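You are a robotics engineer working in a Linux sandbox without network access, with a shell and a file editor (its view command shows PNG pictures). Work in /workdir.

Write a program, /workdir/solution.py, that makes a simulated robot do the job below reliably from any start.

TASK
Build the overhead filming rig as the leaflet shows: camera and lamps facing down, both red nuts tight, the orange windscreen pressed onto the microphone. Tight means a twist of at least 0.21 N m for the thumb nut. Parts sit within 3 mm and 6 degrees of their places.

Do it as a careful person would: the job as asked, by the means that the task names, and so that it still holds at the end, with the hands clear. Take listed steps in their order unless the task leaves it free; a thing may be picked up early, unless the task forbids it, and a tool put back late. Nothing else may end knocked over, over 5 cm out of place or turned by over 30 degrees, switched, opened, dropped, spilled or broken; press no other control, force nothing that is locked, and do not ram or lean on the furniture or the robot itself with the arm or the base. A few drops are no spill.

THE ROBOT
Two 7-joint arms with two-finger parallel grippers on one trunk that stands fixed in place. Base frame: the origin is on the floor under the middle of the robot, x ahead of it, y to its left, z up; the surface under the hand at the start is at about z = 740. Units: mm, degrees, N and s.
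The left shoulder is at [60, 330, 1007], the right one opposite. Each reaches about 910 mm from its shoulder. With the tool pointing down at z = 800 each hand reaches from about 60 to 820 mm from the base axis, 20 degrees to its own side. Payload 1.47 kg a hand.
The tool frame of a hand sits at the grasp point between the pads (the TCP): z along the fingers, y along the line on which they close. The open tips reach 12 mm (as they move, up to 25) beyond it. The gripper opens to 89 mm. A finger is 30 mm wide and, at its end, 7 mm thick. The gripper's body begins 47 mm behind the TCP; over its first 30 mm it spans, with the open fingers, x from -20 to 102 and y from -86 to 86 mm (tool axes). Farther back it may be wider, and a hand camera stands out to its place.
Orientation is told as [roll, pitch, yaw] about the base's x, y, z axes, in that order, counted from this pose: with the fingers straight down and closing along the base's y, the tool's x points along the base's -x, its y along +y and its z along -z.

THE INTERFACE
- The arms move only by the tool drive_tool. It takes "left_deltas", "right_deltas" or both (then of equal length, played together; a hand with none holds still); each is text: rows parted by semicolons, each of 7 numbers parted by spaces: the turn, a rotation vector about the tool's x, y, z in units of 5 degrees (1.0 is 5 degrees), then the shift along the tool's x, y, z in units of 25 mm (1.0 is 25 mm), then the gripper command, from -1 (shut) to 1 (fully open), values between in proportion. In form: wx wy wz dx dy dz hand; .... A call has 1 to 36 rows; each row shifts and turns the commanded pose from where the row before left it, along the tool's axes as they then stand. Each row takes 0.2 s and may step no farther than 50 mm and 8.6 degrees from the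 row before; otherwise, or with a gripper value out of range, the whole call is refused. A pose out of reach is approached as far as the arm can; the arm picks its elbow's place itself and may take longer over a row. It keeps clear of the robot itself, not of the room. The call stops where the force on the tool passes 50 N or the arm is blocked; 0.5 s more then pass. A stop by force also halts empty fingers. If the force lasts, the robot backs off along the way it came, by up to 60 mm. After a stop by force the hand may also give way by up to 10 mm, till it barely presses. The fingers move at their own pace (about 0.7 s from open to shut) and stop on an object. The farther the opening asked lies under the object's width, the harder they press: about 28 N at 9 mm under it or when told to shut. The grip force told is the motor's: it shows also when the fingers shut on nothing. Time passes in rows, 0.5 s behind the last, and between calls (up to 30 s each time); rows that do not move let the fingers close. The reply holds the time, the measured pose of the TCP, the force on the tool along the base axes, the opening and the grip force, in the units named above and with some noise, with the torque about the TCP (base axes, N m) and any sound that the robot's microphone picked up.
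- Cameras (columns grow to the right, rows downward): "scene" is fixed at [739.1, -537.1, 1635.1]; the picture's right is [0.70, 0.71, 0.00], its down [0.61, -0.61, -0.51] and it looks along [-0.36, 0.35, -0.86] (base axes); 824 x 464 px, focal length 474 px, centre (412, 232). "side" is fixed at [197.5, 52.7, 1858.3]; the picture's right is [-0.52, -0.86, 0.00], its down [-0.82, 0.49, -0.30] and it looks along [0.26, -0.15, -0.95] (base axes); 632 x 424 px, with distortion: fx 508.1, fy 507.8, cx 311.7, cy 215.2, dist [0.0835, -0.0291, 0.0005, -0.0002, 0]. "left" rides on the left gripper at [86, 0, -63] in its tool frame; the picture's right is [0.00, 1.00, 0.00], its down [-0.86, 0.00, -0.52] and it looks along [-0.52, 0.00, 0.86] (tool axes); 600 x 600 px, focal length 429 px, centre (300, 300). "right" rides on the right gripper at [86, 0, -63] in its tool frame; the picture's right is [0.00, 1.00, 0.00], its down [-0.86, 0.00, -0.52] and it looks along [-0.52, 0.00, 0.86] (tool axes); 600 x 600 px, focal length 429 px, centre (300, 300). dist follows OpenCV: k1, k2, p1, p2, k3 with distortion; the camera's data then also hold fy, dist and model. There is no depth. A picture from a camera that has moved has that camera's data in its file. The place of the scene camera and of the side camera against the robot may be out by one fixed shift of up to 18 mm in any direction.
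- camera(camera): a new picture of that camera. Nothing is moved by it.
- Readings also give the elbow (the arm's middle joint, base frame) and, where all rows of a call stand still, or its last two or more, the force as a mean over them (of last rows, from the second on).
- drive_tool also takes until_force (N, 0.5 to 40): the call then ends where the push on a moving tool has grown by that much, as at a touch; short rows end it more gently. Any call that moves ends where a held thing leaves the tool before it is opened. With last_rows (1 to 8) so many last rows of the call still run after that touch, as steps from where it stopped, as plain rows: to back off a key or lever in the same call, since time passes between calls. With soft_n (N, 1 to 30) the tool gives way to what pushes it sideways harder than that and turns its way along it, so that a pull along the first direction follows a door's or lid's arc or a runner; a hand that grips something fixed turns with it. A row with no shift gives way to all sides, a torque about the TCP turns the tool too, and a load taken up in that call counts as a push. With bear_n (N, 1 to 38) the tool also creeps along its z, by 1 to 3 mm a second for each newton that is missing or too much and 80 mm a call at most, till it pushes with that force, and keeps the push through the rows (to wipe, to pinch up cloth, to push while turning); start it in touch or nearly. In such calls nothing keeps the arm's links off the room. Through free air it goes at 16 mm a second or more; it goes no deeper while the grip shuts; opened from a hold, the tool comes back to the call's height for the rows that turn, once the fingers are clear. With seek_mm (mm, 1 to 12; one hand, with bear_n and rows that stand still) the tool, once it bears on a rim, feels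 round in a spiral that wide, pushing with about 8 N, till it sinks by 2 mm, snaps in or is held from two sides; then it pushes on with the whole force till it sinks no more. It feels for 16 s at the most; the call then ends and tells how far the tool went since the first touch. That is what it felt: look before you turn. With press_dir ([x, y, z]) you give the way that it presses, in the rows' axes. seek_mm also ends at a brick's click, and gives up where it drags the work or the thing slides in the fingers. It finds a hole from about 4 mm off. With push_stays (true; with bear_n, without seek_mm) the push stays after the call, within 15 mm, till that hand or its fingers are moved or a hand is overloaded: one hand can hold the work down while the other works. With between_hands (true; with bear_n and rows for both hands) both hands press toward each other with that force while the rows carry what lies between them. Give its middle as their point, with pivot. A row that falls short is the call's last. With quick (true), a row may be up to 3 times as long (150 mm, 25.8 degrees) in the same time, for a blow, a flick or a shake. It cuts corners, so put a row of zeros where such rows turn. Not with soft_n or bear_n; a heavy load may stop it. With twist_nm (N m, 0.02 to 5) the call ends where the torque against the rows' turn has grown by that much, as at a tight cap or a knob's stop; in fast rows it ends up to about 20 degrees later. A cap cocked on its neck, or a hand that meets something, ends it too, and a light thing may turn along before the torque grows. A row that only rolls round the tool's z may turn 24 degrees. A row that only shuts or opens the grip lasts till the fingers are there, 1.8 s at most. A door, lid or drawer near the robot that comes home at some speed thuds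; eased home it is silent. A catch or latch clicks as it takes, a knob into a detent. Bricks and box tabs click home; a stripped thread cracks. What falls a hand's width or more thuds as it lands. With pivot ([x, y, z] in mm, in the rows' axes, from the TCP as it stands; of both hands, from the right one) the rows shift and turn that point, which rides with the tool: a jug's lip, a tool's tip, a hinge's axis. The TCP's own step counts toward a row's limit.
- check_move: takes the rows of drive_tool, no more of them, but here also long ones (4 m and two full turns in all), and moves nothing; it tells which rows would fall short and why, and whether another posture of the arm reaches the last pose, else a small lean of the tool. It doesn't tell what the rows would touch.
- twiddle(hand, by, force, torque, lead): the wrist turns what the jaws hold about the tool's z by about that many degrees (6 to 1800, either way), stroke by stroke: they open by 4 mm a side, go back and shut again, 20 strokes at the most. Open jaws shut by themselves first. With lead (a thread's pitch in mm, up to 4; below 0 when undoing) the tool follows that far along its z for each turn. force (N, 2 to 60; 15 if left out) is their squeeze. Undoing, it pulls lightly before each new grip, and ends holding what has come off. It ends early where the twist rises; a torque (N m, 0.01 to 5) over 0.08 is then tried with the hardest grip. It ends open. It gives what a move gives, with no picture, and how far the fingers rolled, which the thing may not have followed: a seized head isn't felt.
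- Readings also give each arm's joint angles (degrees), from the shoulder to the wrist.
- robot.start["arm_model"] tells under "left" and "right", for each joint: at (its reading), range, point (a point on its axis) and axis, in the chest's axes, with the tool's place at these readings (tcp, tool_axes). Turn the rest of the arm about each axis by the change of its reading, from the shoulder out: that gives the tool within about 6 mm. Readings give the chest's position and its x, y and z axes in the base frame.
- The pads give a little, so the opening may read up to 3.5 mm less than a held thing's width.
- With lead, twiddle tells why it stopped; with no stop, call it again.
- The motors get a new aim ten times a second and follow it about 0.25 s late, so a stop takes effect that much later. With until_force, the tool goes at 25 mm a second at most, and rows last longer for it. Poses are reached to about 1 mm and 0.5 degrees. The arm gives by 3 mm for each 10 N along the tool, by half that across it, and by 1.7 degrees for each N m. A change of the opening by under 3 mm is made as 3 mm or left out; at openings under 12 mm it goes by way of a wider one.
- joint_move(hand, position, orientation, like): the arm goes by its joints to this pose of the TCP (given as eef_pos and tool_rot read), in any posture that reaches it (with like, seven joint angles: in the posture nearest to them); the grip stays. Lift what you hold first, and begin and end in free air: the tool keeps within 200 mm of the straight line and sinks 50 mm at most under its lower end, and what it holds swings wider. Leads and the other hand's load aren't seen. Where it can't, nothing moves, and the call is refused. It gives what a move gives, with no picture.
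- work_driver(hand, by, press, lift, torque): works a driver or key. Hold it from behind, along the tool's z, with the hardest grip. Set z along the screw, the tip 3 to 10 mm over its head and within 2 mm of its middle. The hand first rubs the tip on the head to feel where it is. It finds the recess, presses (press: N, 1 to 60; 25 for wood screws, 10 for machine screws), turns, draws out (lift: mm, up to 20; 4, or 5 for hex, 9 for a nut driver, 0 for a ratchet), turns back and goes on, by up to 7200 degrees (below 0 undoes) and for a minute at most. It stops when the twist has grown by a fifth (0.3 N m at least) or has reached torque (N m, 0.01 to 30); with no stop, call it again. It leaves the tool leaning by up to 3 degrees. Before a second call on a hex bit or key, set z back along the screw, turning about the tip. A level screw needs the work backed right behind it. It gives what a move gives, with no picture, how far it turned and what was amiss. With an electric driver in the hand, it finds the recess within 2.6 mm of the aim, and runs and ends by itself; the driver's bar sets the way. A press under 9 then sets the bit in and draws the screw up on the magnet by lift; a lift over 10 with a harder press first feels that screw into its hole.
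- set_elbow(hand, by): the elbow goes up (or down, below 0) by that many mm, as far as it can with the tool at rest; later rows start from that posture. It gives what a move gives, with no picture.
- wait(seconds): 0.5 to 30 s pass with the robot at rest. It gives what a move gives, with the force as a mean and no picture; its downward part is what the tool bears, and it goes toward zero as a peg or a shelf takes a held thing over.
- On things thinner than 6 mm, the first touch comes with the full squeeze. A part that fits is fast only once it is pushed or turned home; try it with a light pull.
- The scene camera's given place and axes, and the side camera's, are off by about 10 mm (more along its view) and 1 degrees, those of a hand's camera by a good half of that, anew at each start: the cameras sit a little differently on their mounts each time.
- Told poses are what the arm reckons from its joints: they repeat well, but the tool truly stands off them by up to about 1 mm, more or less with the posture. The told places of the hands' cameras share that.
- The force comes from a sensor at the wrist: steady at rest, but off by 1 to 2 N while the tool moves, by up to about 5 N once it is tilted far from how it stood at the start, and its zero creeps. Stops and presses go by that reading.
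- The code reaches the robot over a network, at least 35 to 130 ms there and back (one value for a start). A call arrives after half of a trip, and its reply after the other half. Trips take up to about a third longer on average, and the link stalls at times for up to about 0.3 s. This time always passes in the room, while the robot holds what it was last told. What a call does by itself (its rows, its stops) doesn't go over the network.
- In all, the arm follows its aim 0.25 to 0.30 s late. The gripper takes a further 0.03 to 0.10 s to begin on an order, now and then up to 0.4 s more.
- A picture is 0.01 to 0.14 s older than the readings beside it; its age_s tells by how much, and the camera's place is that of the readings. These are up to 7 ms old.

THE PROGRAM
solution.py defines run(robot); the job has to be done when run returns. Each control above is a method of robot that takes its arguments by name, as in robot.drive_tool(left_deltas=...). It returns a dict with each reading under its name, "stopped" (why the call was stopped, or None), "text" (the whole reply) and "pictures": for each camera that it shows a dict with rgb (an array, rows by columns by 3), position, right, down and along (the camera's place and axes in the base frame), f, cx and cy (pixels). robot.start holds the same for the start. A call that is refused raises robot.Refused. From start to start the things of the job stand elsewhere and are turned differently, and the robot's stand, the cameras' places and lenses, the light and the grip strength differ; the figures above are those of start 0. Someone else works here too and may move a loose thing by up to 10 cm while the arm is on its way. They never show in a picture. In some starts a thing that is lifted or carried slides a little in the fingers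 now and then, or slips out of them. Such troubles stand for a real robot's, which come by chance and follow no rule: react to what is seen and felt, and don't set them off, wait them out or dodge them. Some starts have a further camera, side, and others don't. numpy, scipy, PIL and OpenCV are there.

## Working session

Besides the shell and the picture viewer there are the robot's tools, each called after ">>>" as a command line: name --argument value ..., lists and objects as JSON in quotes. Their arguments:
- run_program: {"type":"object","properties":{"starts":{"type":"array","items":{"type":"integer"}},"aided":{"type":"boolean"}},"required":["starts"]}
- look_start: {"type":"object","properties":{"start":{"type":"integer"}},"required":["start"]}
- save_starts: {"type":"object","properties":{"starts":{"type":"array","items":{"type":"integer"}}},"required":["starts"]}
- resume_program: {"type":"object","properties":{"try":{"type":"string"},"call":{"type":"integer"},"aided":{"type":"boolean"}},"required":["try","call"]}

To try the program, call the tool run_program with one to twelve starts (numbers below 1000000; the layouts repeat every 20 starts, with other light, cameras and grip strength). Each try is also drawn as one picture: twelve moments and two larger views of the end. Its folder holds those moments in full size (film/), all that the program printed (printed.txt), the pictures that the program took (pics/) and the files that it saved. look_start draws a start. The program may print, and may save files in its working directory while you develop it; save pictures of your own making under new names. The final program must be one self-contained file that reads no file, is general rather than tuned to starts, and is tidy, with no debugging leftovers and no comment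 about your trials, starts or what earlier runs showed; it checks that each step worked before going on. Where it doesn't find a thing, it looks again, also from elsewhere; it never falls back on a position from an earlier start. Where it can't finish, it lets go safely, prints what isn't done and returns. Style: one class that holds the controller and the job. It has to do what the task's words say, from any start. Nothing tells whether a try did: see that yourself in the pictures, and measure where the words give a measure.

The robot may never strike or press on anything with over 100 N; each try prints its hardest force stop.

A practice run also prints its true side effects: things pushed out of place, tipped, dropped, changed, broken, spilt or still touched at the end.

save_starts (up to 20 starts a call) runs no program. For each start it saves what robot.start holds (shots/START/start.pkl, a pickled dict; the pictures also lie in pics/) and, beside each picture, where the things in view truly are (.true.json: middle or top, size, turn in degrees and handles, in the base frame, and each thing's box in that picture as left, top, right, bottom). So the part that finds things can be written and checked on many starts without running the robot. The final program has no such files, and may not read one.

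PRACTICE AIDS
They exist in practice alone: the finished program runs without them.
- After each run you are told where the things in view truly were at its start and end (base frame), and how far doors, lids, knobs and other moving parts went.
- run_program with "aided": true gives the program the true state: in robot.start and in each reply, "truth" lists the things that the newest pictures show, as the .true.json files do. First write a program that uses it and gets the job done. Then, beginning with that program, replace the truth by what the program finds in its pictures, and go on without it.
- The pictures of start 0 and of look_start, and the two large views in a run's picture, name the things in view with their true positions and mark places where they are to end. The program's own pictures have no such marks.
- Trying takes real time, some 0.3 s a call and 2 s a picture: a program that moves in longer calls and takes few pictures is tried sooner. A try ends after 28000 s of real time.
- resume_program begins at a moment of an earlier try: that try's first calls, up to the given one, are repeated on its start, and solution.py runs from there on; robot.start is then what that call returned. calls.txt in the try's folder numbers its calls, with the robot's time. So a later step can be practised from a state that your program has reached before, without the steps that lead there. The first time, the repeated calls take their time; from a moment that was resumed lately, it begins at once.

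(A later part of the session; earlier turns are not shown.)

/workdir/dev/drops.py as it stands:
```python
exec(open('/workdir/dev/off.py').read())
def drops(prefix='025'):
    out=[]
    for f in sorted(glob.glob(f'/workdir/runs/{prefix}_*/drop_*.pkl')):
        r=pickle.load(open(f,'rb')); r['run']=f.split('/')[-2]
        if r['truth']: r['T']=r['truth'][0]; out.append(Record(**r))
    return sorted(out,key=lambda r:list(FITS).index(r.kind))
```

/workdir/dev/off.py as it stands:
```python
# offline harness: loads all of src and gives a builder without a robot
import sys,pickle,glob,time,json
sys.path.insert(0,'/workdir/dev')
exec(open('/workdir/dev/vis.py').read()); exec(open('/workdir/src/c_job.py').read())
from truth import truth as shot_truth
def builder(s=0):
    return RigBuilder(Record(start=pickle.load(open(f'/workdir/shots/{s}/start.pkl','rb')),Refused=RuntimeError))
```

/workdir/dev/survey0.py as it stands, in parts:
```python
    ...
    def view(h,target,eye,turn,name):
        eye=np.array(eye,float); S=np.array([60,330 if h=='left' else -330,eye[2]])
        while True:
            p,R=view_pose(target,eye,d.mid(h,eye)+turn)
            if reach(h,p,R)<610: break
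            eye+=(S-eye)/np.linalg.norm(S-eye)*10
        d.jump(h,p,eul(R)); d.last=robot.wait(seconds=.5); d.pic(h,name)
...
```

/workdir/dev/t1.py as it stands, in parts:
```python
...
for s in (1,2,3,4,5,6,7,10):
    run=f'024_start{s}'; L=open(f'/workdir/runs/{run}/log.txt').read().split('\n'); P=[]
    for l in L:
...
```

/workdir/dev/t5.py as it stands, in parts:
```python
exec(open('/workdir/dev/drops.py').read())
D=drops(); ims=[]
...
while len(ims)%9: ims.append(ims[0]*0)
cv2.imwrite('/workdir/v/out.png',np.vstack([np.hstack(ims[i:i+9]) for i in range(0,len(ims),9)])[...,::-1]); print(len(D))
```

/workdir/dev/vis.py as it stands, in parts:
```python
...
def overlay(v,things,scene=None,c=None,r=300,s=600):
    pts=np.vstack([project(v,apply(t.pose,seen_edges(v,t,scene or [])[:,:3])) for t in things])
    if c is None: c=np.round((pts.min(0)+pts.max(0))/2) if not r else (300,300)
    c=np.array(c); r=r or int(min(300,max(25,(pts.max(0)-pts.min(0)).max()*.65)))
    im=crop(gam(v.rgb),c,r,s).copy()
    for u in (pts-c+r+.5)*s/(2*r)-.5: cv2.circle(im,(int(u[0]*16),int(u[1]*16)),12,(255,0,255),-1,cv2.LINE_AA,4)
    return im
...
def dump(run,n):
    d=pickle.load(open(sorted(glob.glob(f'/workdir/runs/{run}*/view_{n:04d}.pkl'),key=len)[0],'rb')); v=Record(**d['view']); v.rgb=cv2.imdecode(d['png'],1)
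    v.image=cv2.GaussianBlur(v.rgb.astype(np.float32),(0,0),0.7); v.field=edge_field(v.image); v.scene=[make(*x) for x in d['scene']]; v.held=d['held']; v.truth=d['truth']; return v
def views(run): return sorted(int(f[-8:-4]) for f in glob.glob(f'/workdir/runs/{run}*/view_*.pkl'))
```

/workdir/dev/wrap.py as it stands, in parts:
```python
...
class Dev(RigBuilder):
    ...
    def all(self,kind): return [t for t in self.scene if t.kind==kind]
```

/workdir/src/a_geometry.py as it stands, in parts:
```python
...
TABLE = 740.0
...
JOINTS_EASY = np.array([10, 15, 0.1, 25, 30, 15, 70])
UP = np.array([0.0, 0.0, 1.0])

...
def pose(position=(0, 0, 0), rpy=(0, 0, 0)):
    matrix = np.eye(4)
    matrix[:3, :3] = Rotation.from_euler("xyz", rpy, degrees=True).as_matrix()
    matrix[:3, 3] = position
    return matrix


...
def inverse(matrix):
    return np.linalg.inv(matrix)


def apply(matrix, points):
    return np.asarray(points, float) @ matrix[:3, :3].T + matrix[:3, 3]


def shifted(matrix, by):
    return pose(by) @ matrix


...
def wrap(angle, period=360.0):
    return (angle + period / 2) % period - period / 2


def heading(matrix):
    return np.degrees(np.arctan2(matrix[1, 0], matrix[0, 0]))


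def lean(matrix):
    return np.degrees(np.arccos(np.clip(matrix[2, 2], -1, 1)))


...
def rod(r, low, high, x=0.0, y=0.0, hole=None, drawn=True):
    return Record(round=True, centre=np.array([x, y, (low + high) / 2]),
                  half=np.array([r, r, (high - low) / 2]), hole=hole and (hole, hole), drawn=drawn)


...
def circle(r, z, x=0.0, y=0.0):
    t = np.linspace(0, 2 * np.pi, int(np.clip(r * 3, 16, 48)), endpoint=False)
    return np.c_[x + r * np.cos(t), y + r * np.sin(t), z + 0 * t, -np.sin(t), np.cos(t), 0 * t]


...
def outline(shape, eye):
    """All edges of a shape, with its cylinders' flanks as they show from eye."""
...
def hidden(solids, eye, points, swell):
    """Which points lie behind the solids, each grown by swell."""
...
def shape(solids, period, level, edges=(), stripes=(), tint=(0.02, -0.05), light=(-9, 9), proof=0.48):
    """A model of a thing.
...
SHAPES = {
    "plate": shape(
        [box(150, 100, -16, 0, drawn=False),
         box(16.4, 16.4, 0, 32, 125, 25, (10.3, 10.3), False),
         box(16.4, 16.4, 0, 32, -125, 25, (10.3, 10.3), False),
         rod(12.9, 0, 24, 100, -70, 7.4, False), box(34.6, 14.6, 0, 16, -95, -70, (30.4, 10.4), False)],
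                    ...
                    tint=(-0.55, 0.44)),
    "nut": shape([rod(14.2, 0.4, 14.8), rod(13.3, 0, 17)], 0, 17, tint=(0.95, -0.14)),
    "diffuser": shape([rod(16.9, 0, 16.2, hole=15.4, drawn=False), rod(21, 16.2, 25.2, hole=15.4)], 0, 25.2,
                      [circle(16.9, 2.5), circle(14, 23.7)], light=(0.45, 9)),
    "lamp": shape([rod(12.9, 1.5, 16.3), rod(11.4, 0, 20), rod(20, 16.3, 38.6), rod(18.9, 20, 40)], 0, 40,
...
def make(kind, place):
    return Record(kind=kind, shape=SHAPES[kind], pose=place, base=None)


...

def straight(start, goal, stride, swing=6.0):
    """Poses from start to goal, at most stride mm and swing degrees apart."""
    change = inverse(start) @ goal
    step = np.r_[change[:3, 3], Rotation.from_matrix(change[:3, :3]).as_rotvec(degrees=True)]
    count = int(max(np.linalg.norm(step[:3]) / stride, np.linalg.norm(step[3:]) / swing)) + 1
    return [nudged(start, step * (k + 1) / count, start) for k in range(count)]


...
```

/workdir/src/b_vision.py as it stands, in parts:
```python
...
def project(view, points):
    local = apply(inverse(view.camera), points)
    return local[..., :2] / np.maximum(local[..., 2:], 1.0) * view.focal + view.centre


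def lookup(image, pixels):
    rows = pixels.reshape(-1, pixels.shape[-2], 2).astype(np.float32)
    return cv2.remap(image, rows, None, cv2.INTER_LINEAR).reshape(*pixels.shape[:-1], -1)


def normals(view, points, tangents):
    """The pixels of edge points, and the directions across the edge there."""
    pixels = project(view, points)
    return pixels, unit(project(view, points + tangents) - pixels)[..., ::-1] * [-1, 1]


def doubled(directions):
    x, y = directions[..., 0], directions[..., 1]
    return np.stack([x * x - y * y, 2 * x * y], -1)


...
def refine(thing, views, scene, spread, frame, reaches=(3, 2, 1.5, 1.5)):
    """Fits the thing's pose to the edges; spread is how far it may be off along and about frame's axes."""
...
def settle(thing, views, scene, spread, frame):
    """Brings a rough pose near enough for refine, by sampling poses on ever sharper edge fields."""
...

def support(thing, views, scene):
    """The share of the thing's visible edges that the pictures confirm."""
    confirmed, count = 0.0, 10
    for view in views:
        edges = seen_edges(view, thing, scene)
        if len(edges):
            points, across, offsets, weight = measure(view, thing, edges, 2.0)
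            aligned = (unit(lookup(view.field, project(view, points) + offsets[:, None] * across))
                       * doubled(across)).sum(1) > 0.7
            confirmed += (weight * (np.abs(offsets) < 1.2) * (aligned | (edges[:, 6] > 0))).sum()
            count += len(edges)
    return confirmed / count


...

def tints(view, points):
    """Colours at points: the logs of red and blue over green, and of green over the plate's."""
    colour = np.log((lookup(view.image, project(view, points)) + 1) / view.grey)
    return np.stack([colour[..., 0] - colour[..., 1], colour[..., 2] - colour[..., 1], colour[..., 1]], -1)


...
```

```bash
cd /workdir && dev/ls 026_start58 150 | sed -n '/checkpoint.*bridge/,$p' | head -24;  dev/ls 026_start59 150 | sed -n '/checkpoint.*bridge/,$p' | head -34
```

```text
== checkpoint 198 bridge
PLAN nut left w 28 tilt 23 1.7s
track nut True [0.58, 0.6] [502.3 326.9 745.2] [   0.1    0.  -120. ] moved [-0.4 -0.2  0.1] [0.1 0.  0. ] 
hold nut 0.57 0.58 d[ 0.1 -0.1 -0.5] r[-0.   0.6  0.2] 
hold nut 0.59 0.59 d[ 0.   0.1 -0.2] r[0.  0.2 0. ] 
track plate True [0.86, 0.86] [652.4  74.2 755.9] [ 0.  -0.   7.1] moved [-0.4  0.1 -0.4] [ 0. -0. -0.] 
track bridge True [0.74, 0.48] [649.   99.2 915.7] [0.1 0.3 7.2] moved [-0.2 -0.1  0.1] [0.  0.1 0. ] 
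SHORT nut 1.5
held 4.4 s
SEAT nut 4.0 [0.59, 0.6, 0.62, 0.54] 
track nut True [0.65, 0.7] [773.8 113.4 927.7] [ -0.1   0.6 156.2] moved [ 0.2 -0.7  0.6] [-0.   0.8 -0. ] 
held 2.0 s
SEAT nut 3.4 [0.64, 0.66, 0.68, 0.69] 
track nut True [0.59, 0.68] [773.5 113.6 927.2] [  0.3   0.4 156.2] moved [ 0.1 -0.4  0.7] [0.2 0.6 0. ] 
held 1.9 s
SEAT nut 3.2 [0.62, 0.64, 0.64, 0.65] 
track nut True [0.64, 0.65] [773.5 114.1 926.4] [ -0.2  -0.1 170.2] moved [-0.   0.1  0.1] [-0.1  0.1  0. ] 
held 1.8 s
SETBACK the nut does not go all the way into its seat
PLAN nut left w 28 tilt 30 1.0s
track nut True [0.61, 0.62] [773.7 113.9 927.1] [ -0.1   0.3 170.4] moved [0.2 0.4 0. ] [-0.1  0.1  0. ] 
hold nut 0.26 0.58 d[-2.  -0.  -1.9] r[-0.1  6.3  0.1] 
hold nut 0.1 0.26 d[ -0.5   0.8 -13.2] r[ 0.3 -5.3 -0.2] 
track plate True [0.83, 0.83] [652.5  74.1 755.7] [ 0.  -0.   7.1] moved [ 0.1 -0.1 -0.2] [-0. -0. -0.] 
== checkpoint 202 bridge
PLAN nut left w 28 tilt 0 0.8s
track nut True [0.7, 0.71] [475.9 263.1 744.7] [   0.1    0.  -105. ] moved [ 0.6 -0.3  0. ] [0.1 0.  0. ] 
SETBACK the fingers missed the nut
PLAN nut left w 28 tilt 0 0.8s
track nut False [0.01, 0.01] [475.9 263.1 744.7] [   0.1    0.  -105. ] moved [0. 0. 0.] [-0.  0. -0.] 
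SETBACK the nut is no longer where it was
LIES []
spot nut [0.83, 0.86, 0.31, 0.24, 0.78] ['[537.2 307.4 745.1] [-0. -0.  0.]'] 1.4s
PLAN nut left w 28 tilt 0 1.0s
track nut True [0.47, 0.66] [476.5 195.2 744.4] [  -0.2    0.4 -120. ] moved [ 1.1 -0.5  0.4] [-0.2  0.4  0. ] 
hold nut 0.63 0.68 d[-0.2 -0.  -0.1] r[-0.   0.3  0.1] 
hold nut 0.67 0.69 d[ 0.   0.  -0.1] r[-0. -0.  0.] 
track plate True [0.91, 0.91] [624.  -27.7 755.8] [ -0.    0.  -94.4] moved [-0.1 -0.3 -0.2] [-0.  0.  0.] 
track bridge True [0.81, 0.81] [649.2 -30.3 915.7] [-0.   0.  85.9] moved [-0.4  0.  -0.1] [-0.2  0.3  0.1] 
SHORT nut 0.3
held 2.5 s
SEAT nut 0.7 [0.64, 0.63, 0.64, 0.62] 
== checkpoint 300 nut
PLAN nut right w 28 tilt 30 1.9s
track nut True [0.37, 0.56] [538.4 307.3 745.8] [   0.6   -0.7 -150. ] moved [ 1.2 -0.2  0.7] [ 0.6 -0.7  0. ] 
hold nut 0.38 0.58 d[-1.   0.2  0.5] r[ 0.1 -3.6 -0.2] 
hold nut 0.55 0.55 d[-0.2  0.  -0.2] r[ 0.   0.5 -0. ] 
track plate True [0.53, 0.37] [624.8 -27.1 755.2] [ -0.    0.  -94.4] moved [ 0.9  0.7 -0.6] [-0. -0. -0.] 
track bridge True [0.78, 0.78] [650.6 -29.3 915.4] [ 0.3  0.4 85.9] moved [0.6 0.4 0.3] [0.3 0.3 0.1] 
SHORT nut 2.1
hold nut 0.51 0.51 d[ 0.2  0.  -0.1] r[ 0.  -0.6  0. ] 
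SHORT nut 2.0
held 1.1 s
SEAT nut None [0.05, 0.04, 0.09, 0.15] 
SETBACK the nut did not stay in its seat
LIES []
spot nut [] [] 1.1s
spot nut [] [] 1.1s
```

```bash
cd /workdir && grep -c -E "out of reach" runs/02[46]*/log.txt | tr '\n' ' ' | sed 's#runs/##g; s#/log.txt##g'; echo; grep -h -m3 "out of reach" runs/026_start43/log.txt | sed -E 's/F\[.*J/J/' | cut -c1-420; grep -h -o -E "\] [a-z].*" runs/026*/log.txt | grep -v -E "moved|vs truth|plate \[" | sed -E 's/[-0-9.]+/N/g; s/left|right/H/g' | cut -c1-210 | sort | uniq -c | sort -rn | grep -v -E "[pewr]\[|wN J" | head -20
```

```text
024_start1:0 024_start10:0 024_start2:0 024_start3:0 024_start4:0 024_start5:0 024_start6:0 024_start7:0 026_start40:0 026_start42:0 026_start43:1 026_start44:0 026_start45:0 026_start48:0 026_start49:0 026_start51:0 026_start52:0 026_start57:0 026_start58:0 026_start59:0 
  #322 t534.7 r drive1  p[760.9, 62.4, 970.5] [-0.1, 37.6, 163.7] e[ 9.2  5.2 13. ] J[44, 69, -36, 23, 5, 65, 52] right hand out of reach, approached as far as the arm can: row 1 (row 1: the arm is stretched; short by 4.0 mm and 1.0 degrees)
```

```bash
cd /workdir && dev/lg 026_start43 | awk '/^  #/{n=substr($1,2)+0} n>=216&&n<=242' | sed -E "s/ t[0-9.]+ / /; s/, /,/g; s/ +/ /g; s/ T\[[^]]*\]//" | cut -c1-200 | grep "#"
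```

```text
 #216 picture
 #217 r joint p[737.1,29.8,1042.2] [-0.1,38.5,-132.7] e[ 0.1 0.3 -0. ] F[0.7,-0.3,-0.4] w28.4 J[25,35,0,70,21,39,-34]
 #218 r joint p[737.5,29.1,992.6] [-0.1,38.5,-132.7] e[ 0.5 -0.4 0.4] F[0.5,-0.2,-0.3] w28.4 J[24,36,1,76,23,32,-37]
 #220 picture
 #221 r drive5 {'until_force': 10} p[753.1,48.7,971.1] [1.7,37.9,-131.9] e[-0.7 0.5 0.1] F[0.6,-0.3,-0.3] w28.4 J[26,43,0,69,20,33,-34]
 #222 r drive3 {'until_force': 10} p[754.2,47.7,967.8] [1.1,37.9,-132.2] e[ 0.4 -0.5 -0.2] F[0.6,-0.3,-0.4] w28.4 J[26,43,0,69,21,33,-35]
 #223 r drive3 {'until_force': 10} p[754.0,49.3,965.6] [1.6,37.6,-132.2] e[0.2 1.1 0.6] F[0.6,-0.4,-0.4] w28.4 J[26,43,0,69,20,32,-34]
 #224 r drive7 {'until_force': 5,'soft_n': 3} p[753.4,48.5,961.1] [1.4,38.0,-132.3] e[-0.4 0.3 15.1] F[0.4,-0.1,0.1] w28.4 J[26,43,0,70,21,31,-35] stopped in row 6 (right hand): the force on the tool 
 #225 r drive8 {'twist_nm': 0.15} p[751.4,57.5,960.8] [1.4,38.2,163.7] e[ 0. -0.3 -0.3] F[0.4,-0.2,-0.5] w28.4 J[52,63,-42,41,7,58,52]
 #226 r drive1 p[751.3,57.5,960.9] [1.5,38.2,163.7] e[-0.1 -0.3 -0.2] F[0.7,-0.4,-0.3] w38.3 J[52,63,-42,41,6,58,52]
 #227 r drive1 p[751.7,57.2,963.2] [0.2,37.2,163.0] e[ 0. -0.1 -0.1] F[0.7,-0.3,-0.6] w38.3 J[51,63,-41,41,7,58,51]
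 #228 r drive12 p[757.3,46.1,963.2] [0.2,36.8,-108.7] e[ 0.2 -0.6 -0.1] F[0.2,-0.2,-0.2] w38.3 J[17,55,9,47,23,55,-59]
 #229 r drive1 p[756.6,46.8,963.0] [0.2,36.7,-108.7] e[-0.5 0.1 -0.3] F[0.3,-0.3,-0.2] w28.4 J[17,54,9,47,23,55,-59]
 #230 r drive11 {'twist_nm': 0.15} p[752.1,57.2,962.8] [0.2,37.0,163.4] e[ 0.4 -0. -0.5] F[-0.2,-0.3,-0.1] w28.4 J[51,62,-40,41,7,58,51]
 #231 r drive1 p[752.9,57.4,962.8] [0.2,37.0,163.4] e[ 1.2 0.2 -0.5] F[0.7,-0.3,-0.3] w38.3 J[50,63,-40,40,7,58,51]
 #232 r drive1 p[752.9,57.5,962.9] [0.2,37.0,163.4] e[ 1.2 0.3 -0.1] F[0.7,-0.3,-0.3] w38.3 J[50,63,-40,40,7,58,51]
 #233 r drive12 p[757.8,47.5,963.5] [0.1,36.7,-108.9] e[0.7 0.8 0.5] F[0.5,0.1,-0.1] w38.3 J[17,55,10,46,22,55,-58]
 #234 r drive1 p[758.0,47.2,963.4] [0.0,36.7,-109.0] e[0.9 0.5 0.4] F[0.1,-0.1,-0.2] w28.4 J[17,55,10,46,22,55,-58]
 #235 r drive11 {'twist_nm': 0.15} p[752.7,57.6,963.2] [0.5,36.9,163.6] e[1. 0.4 0.2] F[0.2,-0.4,0.0] w28.4 J[50,63,-40,39,6,59,51]
 #236 r drive1 p[753.5,57.7,962.9] [-0.2,37.0,163.2] e[ 1.8 0.5 -0.1] F[0.8,-0.3,-0.2] w38.3 J[50,62,-39,41,6,58,51]
 #237 r drive1 p[753.5,57.6,963.1] [-0.2,37.0,163.2] e[1.8 0.4 0.4] F[0.8,-0.1,-0.2] w38.3 J[50,62,-39,41,6,58,51]
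 #238 r drive12 p[758.9,47.6,964.9] [0.4,37.0,-108.4] e[1.8 0.9 2.2] F[0.6,0.0,0.3] w38.3 J[17,55,11,45,21,55,-58]
 #239 r drive1 p[758.6,47.2,963.2] [0.3,36.9,-108.5] e[1.5 0.5 0.5] F[0.1,0.0,-0.3] w28.4 J[17,55,11,46,22,55,-58]
 #240 r drive11 {'twist_nm': 0.15} p[753.6,57.4,962.9] [0.3,37.0,163.5] e[1.9 0.2 0.2] F[-0.1,-1.2,-0.4] w28.4 J[49,63,-39,39,6,59,51]
 #241 r drive1 p[753.5,57.8,963.2] [0.3,36.9,163.5] e[1.8 0.6 0.5] F[0.8,-0.2,-0.3] w38.3 J[49,63,-39,39,6,59,51]
 #242 r drive1 p[753.5,57.6,963.2] [0.3,36.9,163.5] e[1.8 0.4 0.8] F[0.8,-0.2,-0.4] w38.3 J[49,63,-39,39,6,59,51]
```

```bash
cd /workdir && for s in 58 59 40 57; do echo == $s; dev/lg 026_start$s | grep "twist_nm" | sed -E "s/ t[0-9.]+ / /; s/, /,/g; s/ +/ /g; s/ p\[[^]]*\] \[[^]]*\]//; s/ J\[[^]]*\]//; s/\{'twist_nm': //; s/stopped in row/S/; s/\((left|right) hand.*//" | awk -v s=$s '(s==58&&NR<27&&NR%2==0)||(s==59&&NR>13&&NR%2==0)||(s==40&&NR%2==0)||(s==57&&NR%3==0)' | cut -c1-110; done;  dev/cl 026_start59 203 215
```

```text
== 58
 #226 l drive13 0.15} e[-0.7 0.1 -0.3] F[0.1,0.2,-0.2] T[-0.02,0.04,0.02] w28.1
 #236 l drive13 0.15} e[-1.3 0. -0. ] F[1.4,0.8,-0.1] T[0.16,-0.22,0.05] w27.6
 #246 l drive13 0.15} e[-3.3 -0.2 0.2] F[0.7,0.7,-0.3] T[0.08,-0.07,0.01] w28.1
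 #256 l drive13 0.15} e[-5.6 -0.1 -0.1] F[1.6,1.8,0.2] T[0.22,-0.11,0.03] w28.3
 #266 l drive13 0.15} e[-6.6 -0.4 0.8] F[3.3,1.9,0.5] T[0.08,-0.15,0.05] w28.3
 #276 l drive13 0.15} e[-7.8 1.3 0.1] F[3.2,4.3,1.1] T[0.18,-0.15,0.08] w28.3
 #286 l drive13 0.15} e[-9. 1.8 0.7] F[3.9,5.4,0.5] T[0.28,-0.12,0.15] w28.3
 #296 l drive13 0.15} e[-9.9 3.5 -0. ] F[5.3,5.2,0.3] T[0.23,-0.16,0.16] w28.1
 #306 l drive36 0.33} e[-1. -1.5 -0.3] F[0.3,0.3,0.4] T[0.17,0.01,0.06] w28.3
 #316 l drive13 0.15} e[-2.5 -2.3 0.1] F[0.2,0.6,0.4] T[0.18,-0.04,0.05] w28.3
 #326 l drive13 0.15} e[-4.1 -2.1 -0. ] F[2.0,1.2,0.0] T[0.07,0.0,-0.02] w28.3 S 12 
 #336 l drive36 0.31} e[-0.7 -3.5 -0.3] F[-1.0,-0.7,0.3] T[0.0,-0.06,0.06] w28.1 S 15 
== 59
 #341 r drive29 0.15} e[-4.2 -0.3 -0.4] F[0.9,-1.8,0.5] T[-0.07,0.01,0.02] w28.4
 #351 r drive29 0.15} e[-5.9 -2.6 0.1] F[1.2,-2.9,1.3] T[-0.01,-0.07,0.06] w28.0
 #361 r drive29 0.15} e[-8.7 -2.3 0.4] F[3.0,-4.1,1.2] T[-0.11,-0.1,0.04] w28.0
 #371 r drive29 0.15} e[-12.3 -5.9 1.1] F[-0.3,-9.0,4.5] T[-0.2,-0.01,0.05] w27.6
 #381 r drive29 0.15} e[-14.2 -6.3 0.2] F[-2.5,0.9,0.9] T[-0.08,-0.02,-0.24] w27.6 S 2 
 #391 r drive29 0.15} e[ 0.5 -15.8 0.3] F[-5.6,-0.5,1.3] T[-0.07,-0.08,-0.11] w27.6 S 2 
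 #401 r drive29 0.15} e[ 0.2 -15.1 0.4] F[-6.3,-0.4,1.5] T[0.03,-0.16,-0.21] w28.0 S 2 
 #411 r drive36 0.29} e[ 4. -5. 0.8] F[-5.2,-1.4,1.7] T[0.0,-0.14,-0.15] w27.6 S 3 
== 40
 #229 r drive12 0.15} e[-0.8 -0.6 -0.8] F[0.5,-0.1,-0.5] T[-0.05,0.05,0.0] w28.1
 #239 r drive12 0.15} e[-0.8 -0.8 -0.8] F[0.6,0.0,-1.5] T[0.05,-0.03,0.0] w28.4
 #249 r drive12 0.15} e[-0.7 -0.5 -1.1] F[0.9,0.3,-1.1] T[0.03,-0.04,0.01] w28.4
 #259 r drive12 0.15} e[-0.7 -0.3 -0.4] F[1.2,-0.4,-0.4] T[-0.03,-0.07,0.01] w28.1
 #269 r drive36 0.33} e[0.6 0. 0.5] F[0.2,-0.6,0.2] T[-0.01,0.06,0.05] w27.5 S 12 
 #301 r drive10 0.15} e[-0.2 0.8 -0.6] F[0.4,1.2,-1.2] T[0.09,0.19,0.02] w28.1
 #311 r drive12 0.15} e[-0.2 0.4 -0.6] F[1.6,1.1,-0.4] T[0.04,0.0,0.02] w28.4
 #321 r drive12 0.15} e[-0.3 0.1 0.1] F[1.1,0.3,-0.5] T[-0.01,0.12,0.01] w28.1
 #331 r drive12 0.15} e[0.1 0.2 0.3] F[2.1,0.9,-0.8] T[0.11,-0.12,0.01] w28.1
 #341 r drive12 0.15} e[-0.1 0.5 -0.9] F[-0.7,0.8,-0.1] T[-0.01,0.06,-0.19] w28.1 S 5 
 #351 r drive36 0.33} e[0.2 0.5 0.1] F[0.1,0.4,-0.2] T[-0.02,0.05,-0.14] w28.1 S 3 
== 57
 #233 r drive28 0.15} e[-0.8 -1. -0.6] F[0.6,0.4,0.4] T[0.11,-0.11,-0.02] w28.1
 #248 r drive28 0.15} e[-1.7 -1.8 -0.7] F[1.0,0.4,0.4] T[0.23,-0.08,-0.01] w28.1
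 #263 r drive28 0.15} e[-2.9 -2.4 -0.7] F[0.4,0.3,0.5] T[0.22,-0.04,0.02] w28.4
 #278 r drive36 0.33} e[ 0.6 0.3 -0.1] F[-0.8,-0.3,0.1] T[0.02,0.08,0.04] w28.1 S 26 
 #329 l drive12 0.15} e[ 0.1 0.5 -0.4] F[1.1,-0.8,0.0] T[0.05,0.0,0.02] w28.4
 #344 l drive12 0.15} e[ 0.1 0.6 -0.6] F[0.6,-0.7,0.2] T[0.08,0.04,0.01] w28.4
 #359 l drive12 0.15} e[ 0.4 0.6 -0.6] F[1.3,-0.6,-0.8] T[0.03,0.07,0.02] w28.1
 #374 l drive36 0.33} e[-0.3 0.1 -0. ] F[0.4,-0.5,0.2] T[0.08,-0.02,-0.27] w28.1 S 8 
 #203 l drive1 p[649.1,-29.8,982.5] [-0.1,8.4,175.5] e[-0.2 0.8 -7.5] F[-0.2,-0.2,0.2] T[0.04,-0.04,0.0] w40.4
 #204 l joint p[520.1,256.5,992.6] [10.1,1.0,-104.6] e[-0.3 0.4 -0.1] F[-0.6,-0.1,0.3] T[0.03,-0.08,0.01] w40.4
 #205 l joint p[475.5,263.0,817.0] [0.1,0.0,-104.9] e[ 0.2 -0.4 0.5] F[0.1,-0.1,0.5] T[0.03,0.0,0.0] w40.4
 #207 picture
track nut True [0.7,0.71] [475.9 263.1 744.7] [ 0.1 0. -105. ] moved [ 0.6 -0.3 0. ] [0.1 0. 0. ] 
 #208 l drive1 p[476.0,263.0,806.7] [0.1,0.0,-104.9] e[ 0.2 -0.1 0.2] F[-0.3,0.0,0.4] T[0.0,-0.05,-0.01] w40.4
 #209 l drive6 {'until_force': 8} p[476.3,263.3,777.9] [0.1,0.0,-104.9] e[0.5 0.2 0.4] F[-0.5,0.1,0.3] T[0.0,-0.07,0.0] w40.4
 #210 l drive3 {'until_force': 10} p[476.2,263.4,777.8] [0.1,0.0,-104.9] e[0.4 0.3 0.3] F[-0.5,0.1,0.5] T[-0.01,-0.07,-0.01] w40.4
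 #211 l drive3 {'until_force': 10} p[475.1,262.4,774.5] [0.1,0.0,-104.9] e[-0.7 -0.7 -0. ] F[-0.7,-0.1,0.4] T[0.02,-0.1,0.0] w40.4
 #212 l drive3 {'until_force': 10} p[475.4,263.3,771.4] [0.1,0.0,-105.4] e[-0.4 0.2 -0.1] F[-0.2,0.1,0.4] T[0.0,-0.04,-0.01] w40.4
 #213 l drive1 p[475.4,263.3,771.4] [0.1,0.0,-105.4] e[-0.4 0.2 -0.1] F[-0.3,0.0,0.4] T[0.02,-0.04,-0.01] w0.0
 #214 l drive1 p[475.4,263.3,771.4] [0.1,0.0,-105.4] e[-0.4 0.2 -0.1] F[-0.2,-0.1,0.3] T[0.03,-0.03,-0.01] w40.0
 #215 l drive4 p[475.7,263.3,816.2] [0.2,0.0,-105.4] e[-0.1 0.2 -0.3] F[-0.3,0.0,0.5] T[0.0,-0.06,-0.01] w40.0
SETBACK the fingers missed the nut
PLAN nut left w 28 tilt 0 0.8s
```

```bash
cd /workdir && grep -h -E " drive[12][0-9]  p" runs/025_start1[23]/log.txt | sed -E "s/ t[0-9.]+ / /; s/, /,/g; s/ +/ /g; s/ F\[.*//" | head -8; dev/lg 026_start58 | awk '/^  #/{n=substr($1,2)+0} n>=231&&n<=252' | sed -E "s/ t[0-9.]+ / /; s/, /,/g; s/ +/ /g; s/ T\[[^]]*\]//; s/ J.*//" | cut -c1-200; sed -n 234,238p runs/026_start58/calls.txt | cut -c1-420
```

```text
 #1 l drive11 p[455.6,81.2,1119.4] [0.0,0.0,0.0] e[ 0. 0.3 -0.6]
 #210 l drive24 p[465.2,-88.9,1068.1] [-9.0,-0.5,40.6] e[-1.7 -0.1 -0. ]
 #245 r drive23 p[504.0,86.5,1030.1] [-0.1,10.3,-130.5] e[ 0.3 -0.9 0.3]
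 #273 l drive17 p[543.9,135.3,1013.3] [-6.4,2.3,86.7] e[-0.9 0.1 -0.9]
 #387 r drive11 p[619.9,-276.7,1035.3] [-9.1,8.7,114.9] e[ 0.6 0.4 -0.4]
 #2 r drive11 p[463.3,-242.3,1120.0] [0.0,0.1,0.0] e[-0.1 0.3 0. ]
 #196 l drive10 p[589.3,158.2,953.9] [-0.1,0.0,134.7] e[-1. -0.2 0.2]
 #310 r drive11 p[447.8,-92.6,907.1] [0.1,-0.2,-135.3] e[-0.9 0.7 -1. ]
 #231 l drive13 {'twist_nm': 0.15} p[771.0,118.1,961.7] [-0.2,23.0,109.5] e[-1.5 0.1 -0.5] F[1.0,-0.1,0.0] w28.3
 #232 l drive1 p[771.1,118.1,961.9] [0.0,23.0,109.4] e[-1.4 0.1 -0.3] F[0.0,-0.4,-0.1] w37.5
 #233 l drive1 p[771.1,118.0,962.1] [0.0,23.1,109.4] e[-1.4 0. 0.3] F[0.0,-0.4,0.1] w37.5
 #234 l drive14 p[769.0,112.9,962.2] [0.0,23.0,-146.7] e[-1.5 0.8 0.4] F[0.3,0.1,-0.5] w37.5
 #235 l drive1 p[768.7,111.7,962.2] [-0.1,23.0,-146.7] e[-1.8 -0.4 0.4] F[0.6,0.0,0.0] w27.6
 #236 l drive13 {'twist_nm': 0.15} p[771.2,118.0,961.8] [0.0,23.1,109.4] e[-1.3 0. -0. ] F[1.4,0.8,-0.1] w27.6
 #237 l drive1 p[770.3,117.5,961.6] [-0.1,23.1,109.3] e[-2.2 -0.5 -0.2] F[0.1,-0.4,0.2] w38.0
 #238 l drive1 p[770.4,117.7,961.6] [-0.1,23.1,109.3] e[-2.1 -0.3 0.1] F[0.1,-0.5,0.2] w38.0
 #239 l drive14 p[768.3,111.6,961.4] [0.1,22.7,-146.5] e[-2.2 -0.5 -0.1] F[0.5,-0.2,-0.3] w38.0
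 #240 l drive1 p[768.3,111.6,961.4] [0.1,22.7,-146.5] e[-2.2 -0.5 -0.1] F[0.6,-0.4,0.0] w28.3
 #241 l drive13 {'twist_nm': 0.15} p[770.0,117.9,961.1] [-0.1,23.2,109.3] e[-2.5 -0.1 -0.4] F[0.9,0.7,0.1] w28.3
 #242 l drive1 p[769.3,117.3,961.6] [0.1,23.2,109.5] e[-3.2 -0.7 0.1] F[0.1,0.1,-0.1] w38.4
 #243 l drive1 p[769.4,117.4,961.7] [0.1,23.2,109.5] e[-3.1 -0.6 0.6] F[0.1,0.0,0.0] w38.4
 #244 l drive14 p[766.8,112.1,961.3] [0.1,22.4,-146.5] e[-3.7 -0. 0.2] F[0.2,0.2,0.1] w38.4
 #245 l drive1 p[766.9,112.1,961.5] [0.1,22.4,-146.5] e[-3.6 -0. 0.4] F[0.4,-0.2,-0.2] w28.1
 #246 l drive13 {'twist_nm': 0.15} p[769.2,117.8,961.3] [0.2,23.5,109.4] e[-3.3 -0.2 0.2] F[0.7,0.7,-0.3] w28.1
 #247 l drive1 p[768.1,117.5,961.2] [0.6,23.2,109.6] e[-4.4 -0.5 0.1] F[0.0,-0.2,0.1] w38.0
 #248 l drive1 p[768.1,117.6,961.0] [0.6,23.2,109.6] e[-4.4 -0.4 0.2] F[-0.1,-0.3,0.2] w38.0
 #249 l drive14 p[765.9,111.9,961.0] [0.3,22.3,-146.3] e[-4.6 -0.2 0.2] F[0.1,0.2,0.1] w38.0
 #250 l drive1 p[765.8,111.6,960.8] [0.0,22.6,-146.5] e[-4.7 -0.5 0. ] F[0.3,-0.3,0.4] w28.1
 #251 l drive13 {'twist_nm': 0.15} p[768.5,117.5,960.6] [0.0,23.1,109.7] e[-4. -0.5 -0.2] F[2.2,1.4,0.0] w28.1
 #252 l drive1 p[767.5,117.4,961.3] [0.6,23.3,109.7] e[-5. -0.6 0.5] F[0.1,-0.3,-0.1] w38.4
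234 351.3 s drive_tool
235 352.3 s drive_tool
236 355.6 s drive_tool
237 356.6 s drive_tool
238 357.4 s drive_tool
```

```bash
cd /workdir && python3 - <<'EOF'
p='/workdir/src/a_geometry.py'; s=open(p).read()
s=s.replace('''shape([rod(16.9, 0, 16.2, hole=15.4, drawn=False), rod(21, 16.2, 25.2, hole=15.4)], 0, 25.2,
                      [circle(16.9, 2.5), circle(14, 23.7)], light=(0.45, 9)),''','''shape([rod(16.9, 2, 16.2), rod(15.4, 0, 9), rod(21, 16.2, 25.2, hole=15.4)], 0, 25.2,
                      [circle(14, 23.7)], light=(0.45, 9)),''')
s=s.replace('''rod(13.3, 0, 17)], 0, 17, tint''','''rod(13.3, 0, 17)], 0, 17, [circle(5, 0), circle(3.6, 0)], tint''')
s=s.replace('''def straight(''','''def ground(points, scene):
    """The height of the table, a tray's floor or the plate under each point."""
    height = np.full(points.shape[:-1], TABLE)
    for thing in scene:
        if thing.kind in SLABS:
            slab = thing.shape.solids[0]
            inside = (np.abs(apply(inverse(thing.pose), points)[..., :2]) < slab.half[:2]).all(-1)
            height[inside] = thing.pose[2, 3] + slab.centre[2] + slab.half[2]
    return height


def resting(model, turn, spot):
    """The pose of a shape, turned like turn, with its middle over spot and its lowest point at spot's height."""
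    offset = apply(turn, model.middle)
    offset[2] = apply(turn, model.surface)[:, 2].min()
    return shifted(turn, spot - offset)


def straight(''')
s=s.replace('''UP = np.array''','''SLABS = ("plate", "frame tray", "camera tray")
UP = np.array''')
open(p,'w').write(s)
p='/workdir/src/b_vision.py'; s=open(p).read()
s=s.replace('''def support(thing, views, scene):
    """The share of the thing's visible edges that the pictures confirm."""
    confirmed, count = 0.0, 10
''','''def evidence(thing, views, scene):
    """How many of the thing's visible edge points the pictures confirm, and of how many."""
    confirmed, count = 0.0, 0
''').replace('''    return confirmed / count
''','''    return confirmed, count


def support(thing, views, scene):
    confirmed, count = evidence(thing, views, scene)
    return confirmed / (count + 10)
''')
s=s.replace('''def tints(''','''def attitudes(model):
    """Turns that show a shape from all sides, the more closely spaced the longer it is."""
    rings = 2 * int(np.clip(model.half.max() / 6, 6, 14))
    angles = [(yaw, tilt, turn) for tilt in np.linspace(0, 180, rings + 1)
              for yaw in np.linspace(0, 360, max(round(2 * rings * np.sin(np.radians(tilt))), 1), endpoint=False)
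              for turn in np.arange(0, model.period or 1, 15 if model.period > 90 else 30)]
    turns = np.tile(np.eye(4), (len(angles), 1, 1))
    turns[:, :3, :3] = Rotation.from_euler("ZYZ", angles, degrees=True).as_matrix()
    return turns


def rough_attitudes(model, view, spot, count):
    """Unlike poses in which a shape that rests near spot best matches the edges in a picture."""
    extent, eye = np.linalg.norm(model.half), view.camera[:3, 3]
    scale = view.focal / np.linalg.norm(eye - spot - 15 * UP)
    cell = scale * (0.8 + extent / 60)
    size, reach = int(1.4 * extent * scale / cell), int((25 + 0.8 * extent) * scale / cell)
    ticks = np.arange(-size - reach, size + reach + 1) * cell
    middle = project(view, spot + 15 * UP)
    field = lookup(cv2.GaussianBlur(view.field, (0, 0), 1.2 * cell), middle + np.stack(np.meshgrid(ticks, ticks), -1))
    found = []
    for turn in attitudes(model):
        place = resting(model, turn, spot)
        local_eye = apply(inverse(place), eye)
        edges = outline(model, local_eye)
        edges = edges[~hidden(model.solids, local_eye, edges[:, :3], -0.3)]
        centre = apply(place, model.middle)
        pixels, across = normals(view, apply(place, edges[:, :3]), edges[:, 3:] @ turn[:3, :3].T)
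        cells = np.clip(np.round((pixels - project(view, centre)) / cell).astype(int) + size, 0, 2 * size)
        template = np.zeros((2 * size + 1, 2 * size + 1, 2), np.float32)
        template[cells[:, 1], cells[:, 0]] = doubled(across)
        _, score, _, peak = cv2.minMaxLoc(cv2.matchTemplate(field, template, cv2.TM_CCORR))
        ray = view.camera[:3, :3] @ np.r_[(middle + (np.array(peak) - reach) * cell - view.centre) / view.focal, 1]
        found.append((score / np.linalg.norm(template), shifted(place, eye + ray * (centre - eye)[2] / ray[2] - centre)))
    poses = []
    for _, place in sorted(found, key=lambda entry: -entry[0]):
        if len(poses) < count and all(apart(model, place, other) > 25 for other in poses):
            poses.append(place)
    return poses


def apart(model, first, second):
    """The angle between two attitudes of a shape, leaving out the turns that make no difference."""
    change = inverse(first) @ second
    return max(lean(change), abs(wrap(heading(change), model.period)) if model.period else 0)


def any_pose(kind, views, scene, spot):
    """A part that rests near spot in whatever attitude, fitted to close pictures."""
    model = SHAPES[kind]
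    swing = min(7.0, 250 / model.half.max())

    def fitted(place):
        thing, frame = make(kind, place), pose(apply(place, model.middle))
        settle(thing, views, scene, np.array([2, 2, 4, swing, swing, swing]), frame)
        refine(thing, views, scene, [2, 2, 2, 3, 3, 3], frame)
        confirmed, count = evidence(thing, views, scene)
        return confirmed - 0.3 * count, thing

    trials = [fitted(place) for place in rough_attitudes(model, views[0], spot, 10)]
    best = max(trials, key=lambda trial: trial[0])[1].pose
    trials += [fitted(best @ pose(model.middle, flip) @ pose(-model.middle)) for flip in ((0, 0, 0), (180, 0, 0))]
    return max(trials, key=lambda trial: trial[0])[1]


def tints(''')
open(p,'w').write(s)
EOF
cat > dev/t6.py <<'EOF'
exec(open('/workdir/dev/drops.py').read())
from multiprocessing import Pool
cv2.setNumThreads(1)
D=drops()
def one(i):
    r=D[i]
    if len(r.near)<2 or r.kind=='bridge': return None
    V=[dump(r.run,n) for n in r.near]
    if r.kind=='post': V=[dump(r.run,n) for n in r.far]; V.sort(key=lambda v:np.linalg.norm(project(v,np.array(r.T['centre']))-300))
    scene=V[0].scene; c=np.array(r.T['centre']); rng=np.random.default_rng(i)
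    spot=np.r_[c[:2]+rng.uniform(-15,15,2),0]; spot[2]=ground(spot[None],scene)[0] if c[2]<900 else 924
    t=time.time(); th=any_pose(r.kind,V,scene,spot); t=time.time()-t
    s=support(th,V,scene); e=apply(th.pose,th.shape.middle)-c; dl=lean(th.pose)-r.T['tilt']
    im=overlay(V[0],[th],scene,r=0,s=160); cv2.putText(im,f"{i} {s:.2f} {dl:.0f}",(2,12),0,.45,(255,255,0),1)
    return f"{i}:{r.kind[:4]} s{s:.2f} e{np.linalg.norm(e):.0f} dt{dl:.0f} {t:.0f}s"+(' BAD' if np.linalg.norm(e)>3 or abs(dl)>6 else ''),im,th.pose
idx=[int(a) for a in sys.argv[1:]] or range(len(D))
with Pool(2) as p: R=p.map(one,idx,1)
pickle.dump({i:x[2] for i,x in zip(idx,R) if x},open('/workdir/v/poses.pkl' if not sys.argv[1:] else '/tmp/p.pkl','wb'))
R=[x for x in R if x]; print(' | '.join(x[0] for x in R)); ims=[x[1] for x in R]
while len(ims)%9: ims.append(ims[0]*0)
cv2.imwrite('/workdir/v/out.png',np.vstack([np.hstack(ims[i:i+9]) for i in range(0,len(ims),9)])[...,::-1])
EOF
export OMP_NUM_THREADS=1 OPENBLAS_NUM_THREADS=1; time python3 dev/t6.py
```

```text
0:micr s0.37 e60 dt79 2s BAD | 1:micr s0.50 e1 dt-0 2s | 2:micr s0.59 e1 dt3 2s | 3:micr s0.35 e20 dt98 2s BAD | 4:micr s0.67 e1 dt0 2s | 5:micr s0.31 e40 dt170 2s BAD | 6:reco s0.54 e2 dt-3 6s | 7:reco s0.34 e55 dt27 6s BAD | 9:reco s0.50 e13 dt-72 6s BAD | 10:reco s0.68 e1 dt180 5s BAD | 11:wind s0.59 e1 dt-1 2s | 12:wind s0.66 e1 dt1 2s | 13:wind s0.64 e1 dt-1 2s | 15:wind s0.71 e1 dt1 2s | 16:wind s0.54 e0 dt1 2s | 17:post s0.41 e21 dt-17 10s BAD | 18:post s0.66 e1 dt2 9s | 20:post s0.37 e32 dt168 10s BAD | 21:post s0.67 e4 dt5 10s BAD | 22:post s0.64 e2 dt2 10s | 23:post s0.55 e17 dt-3 10s BAD | 29:nut s0.62 e1 dt1 2s | 30:nut s0.68 e3 dt1 2s | 32:nut s0.47 e57 dt44 2s BAD | 33:nut s0.70 e1 dt-0 2s | 34:nut s0.65 e1 dt5 2s | 35:nut s0.52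 e4 dt-1 2s BAD | 36:nut s0.71 e2 dt0 2s | 37:diff s0.89 e1 dt1 2s | 38:diff s0.70 e1 dt-0 2s | 39:diff s0.79 e1 dt1 2s | 40:diff s0.77 e1 dt0 2s | 41:diff s0.84 e0 dt1 2s | 42:diff s0.74 e1 dt0 2s | 43:diff s0.77 e1 dt-0 2s | 44:diff s0.70 e1 dt0 2s | 45:diff s0.69 e1 dt0 2s | 46:diff s0.81 e1 dt0 2s | 47:lamp s0.60 e55 dt-89 2s BAD | 48:lamp s0.50 e48 dt66 2s BAD | 49:lamp s0.25 e44 dt-67 2s BAD | 50:lamp s0.37 e2 dt-11 2s BAD | 51:lamp s0.72 e1 dt0 2s | 52:lamp s0.63 e3 dt10 2s BAD | 53:lamp s0.61 e1 dt-1 2s | 54:lamp s0.58 e2 dt6 2s | 55:lamp s0.34 e18 dt-73 2s BAD | 56:lamp s0.43 e2 dt-9 2s BAD | 58:came s0.70 e2 dt1 6s | 59:came s0.80 e2 dt-0 6s | 60:came s0.80 e0 dt0 6s | 61:came s0.70 e1 dt1 6s | 62:came s0.53 e1 dt-3 6s | 63:batt s0.57 e1 dt-1 4s | 64:batt s0.77 e7 dt5 4s BAD | 65:batt s0.61 e2 dt3 4s | 66:batt s0.75 e4 dt1 4s BAD | 67:batt s0.78 e2 dt-1 4s | 68:batt s0.67 e1 dt-1 4s
real	1m51.670s
user	3m36.570s
sys	0m0.640s
```

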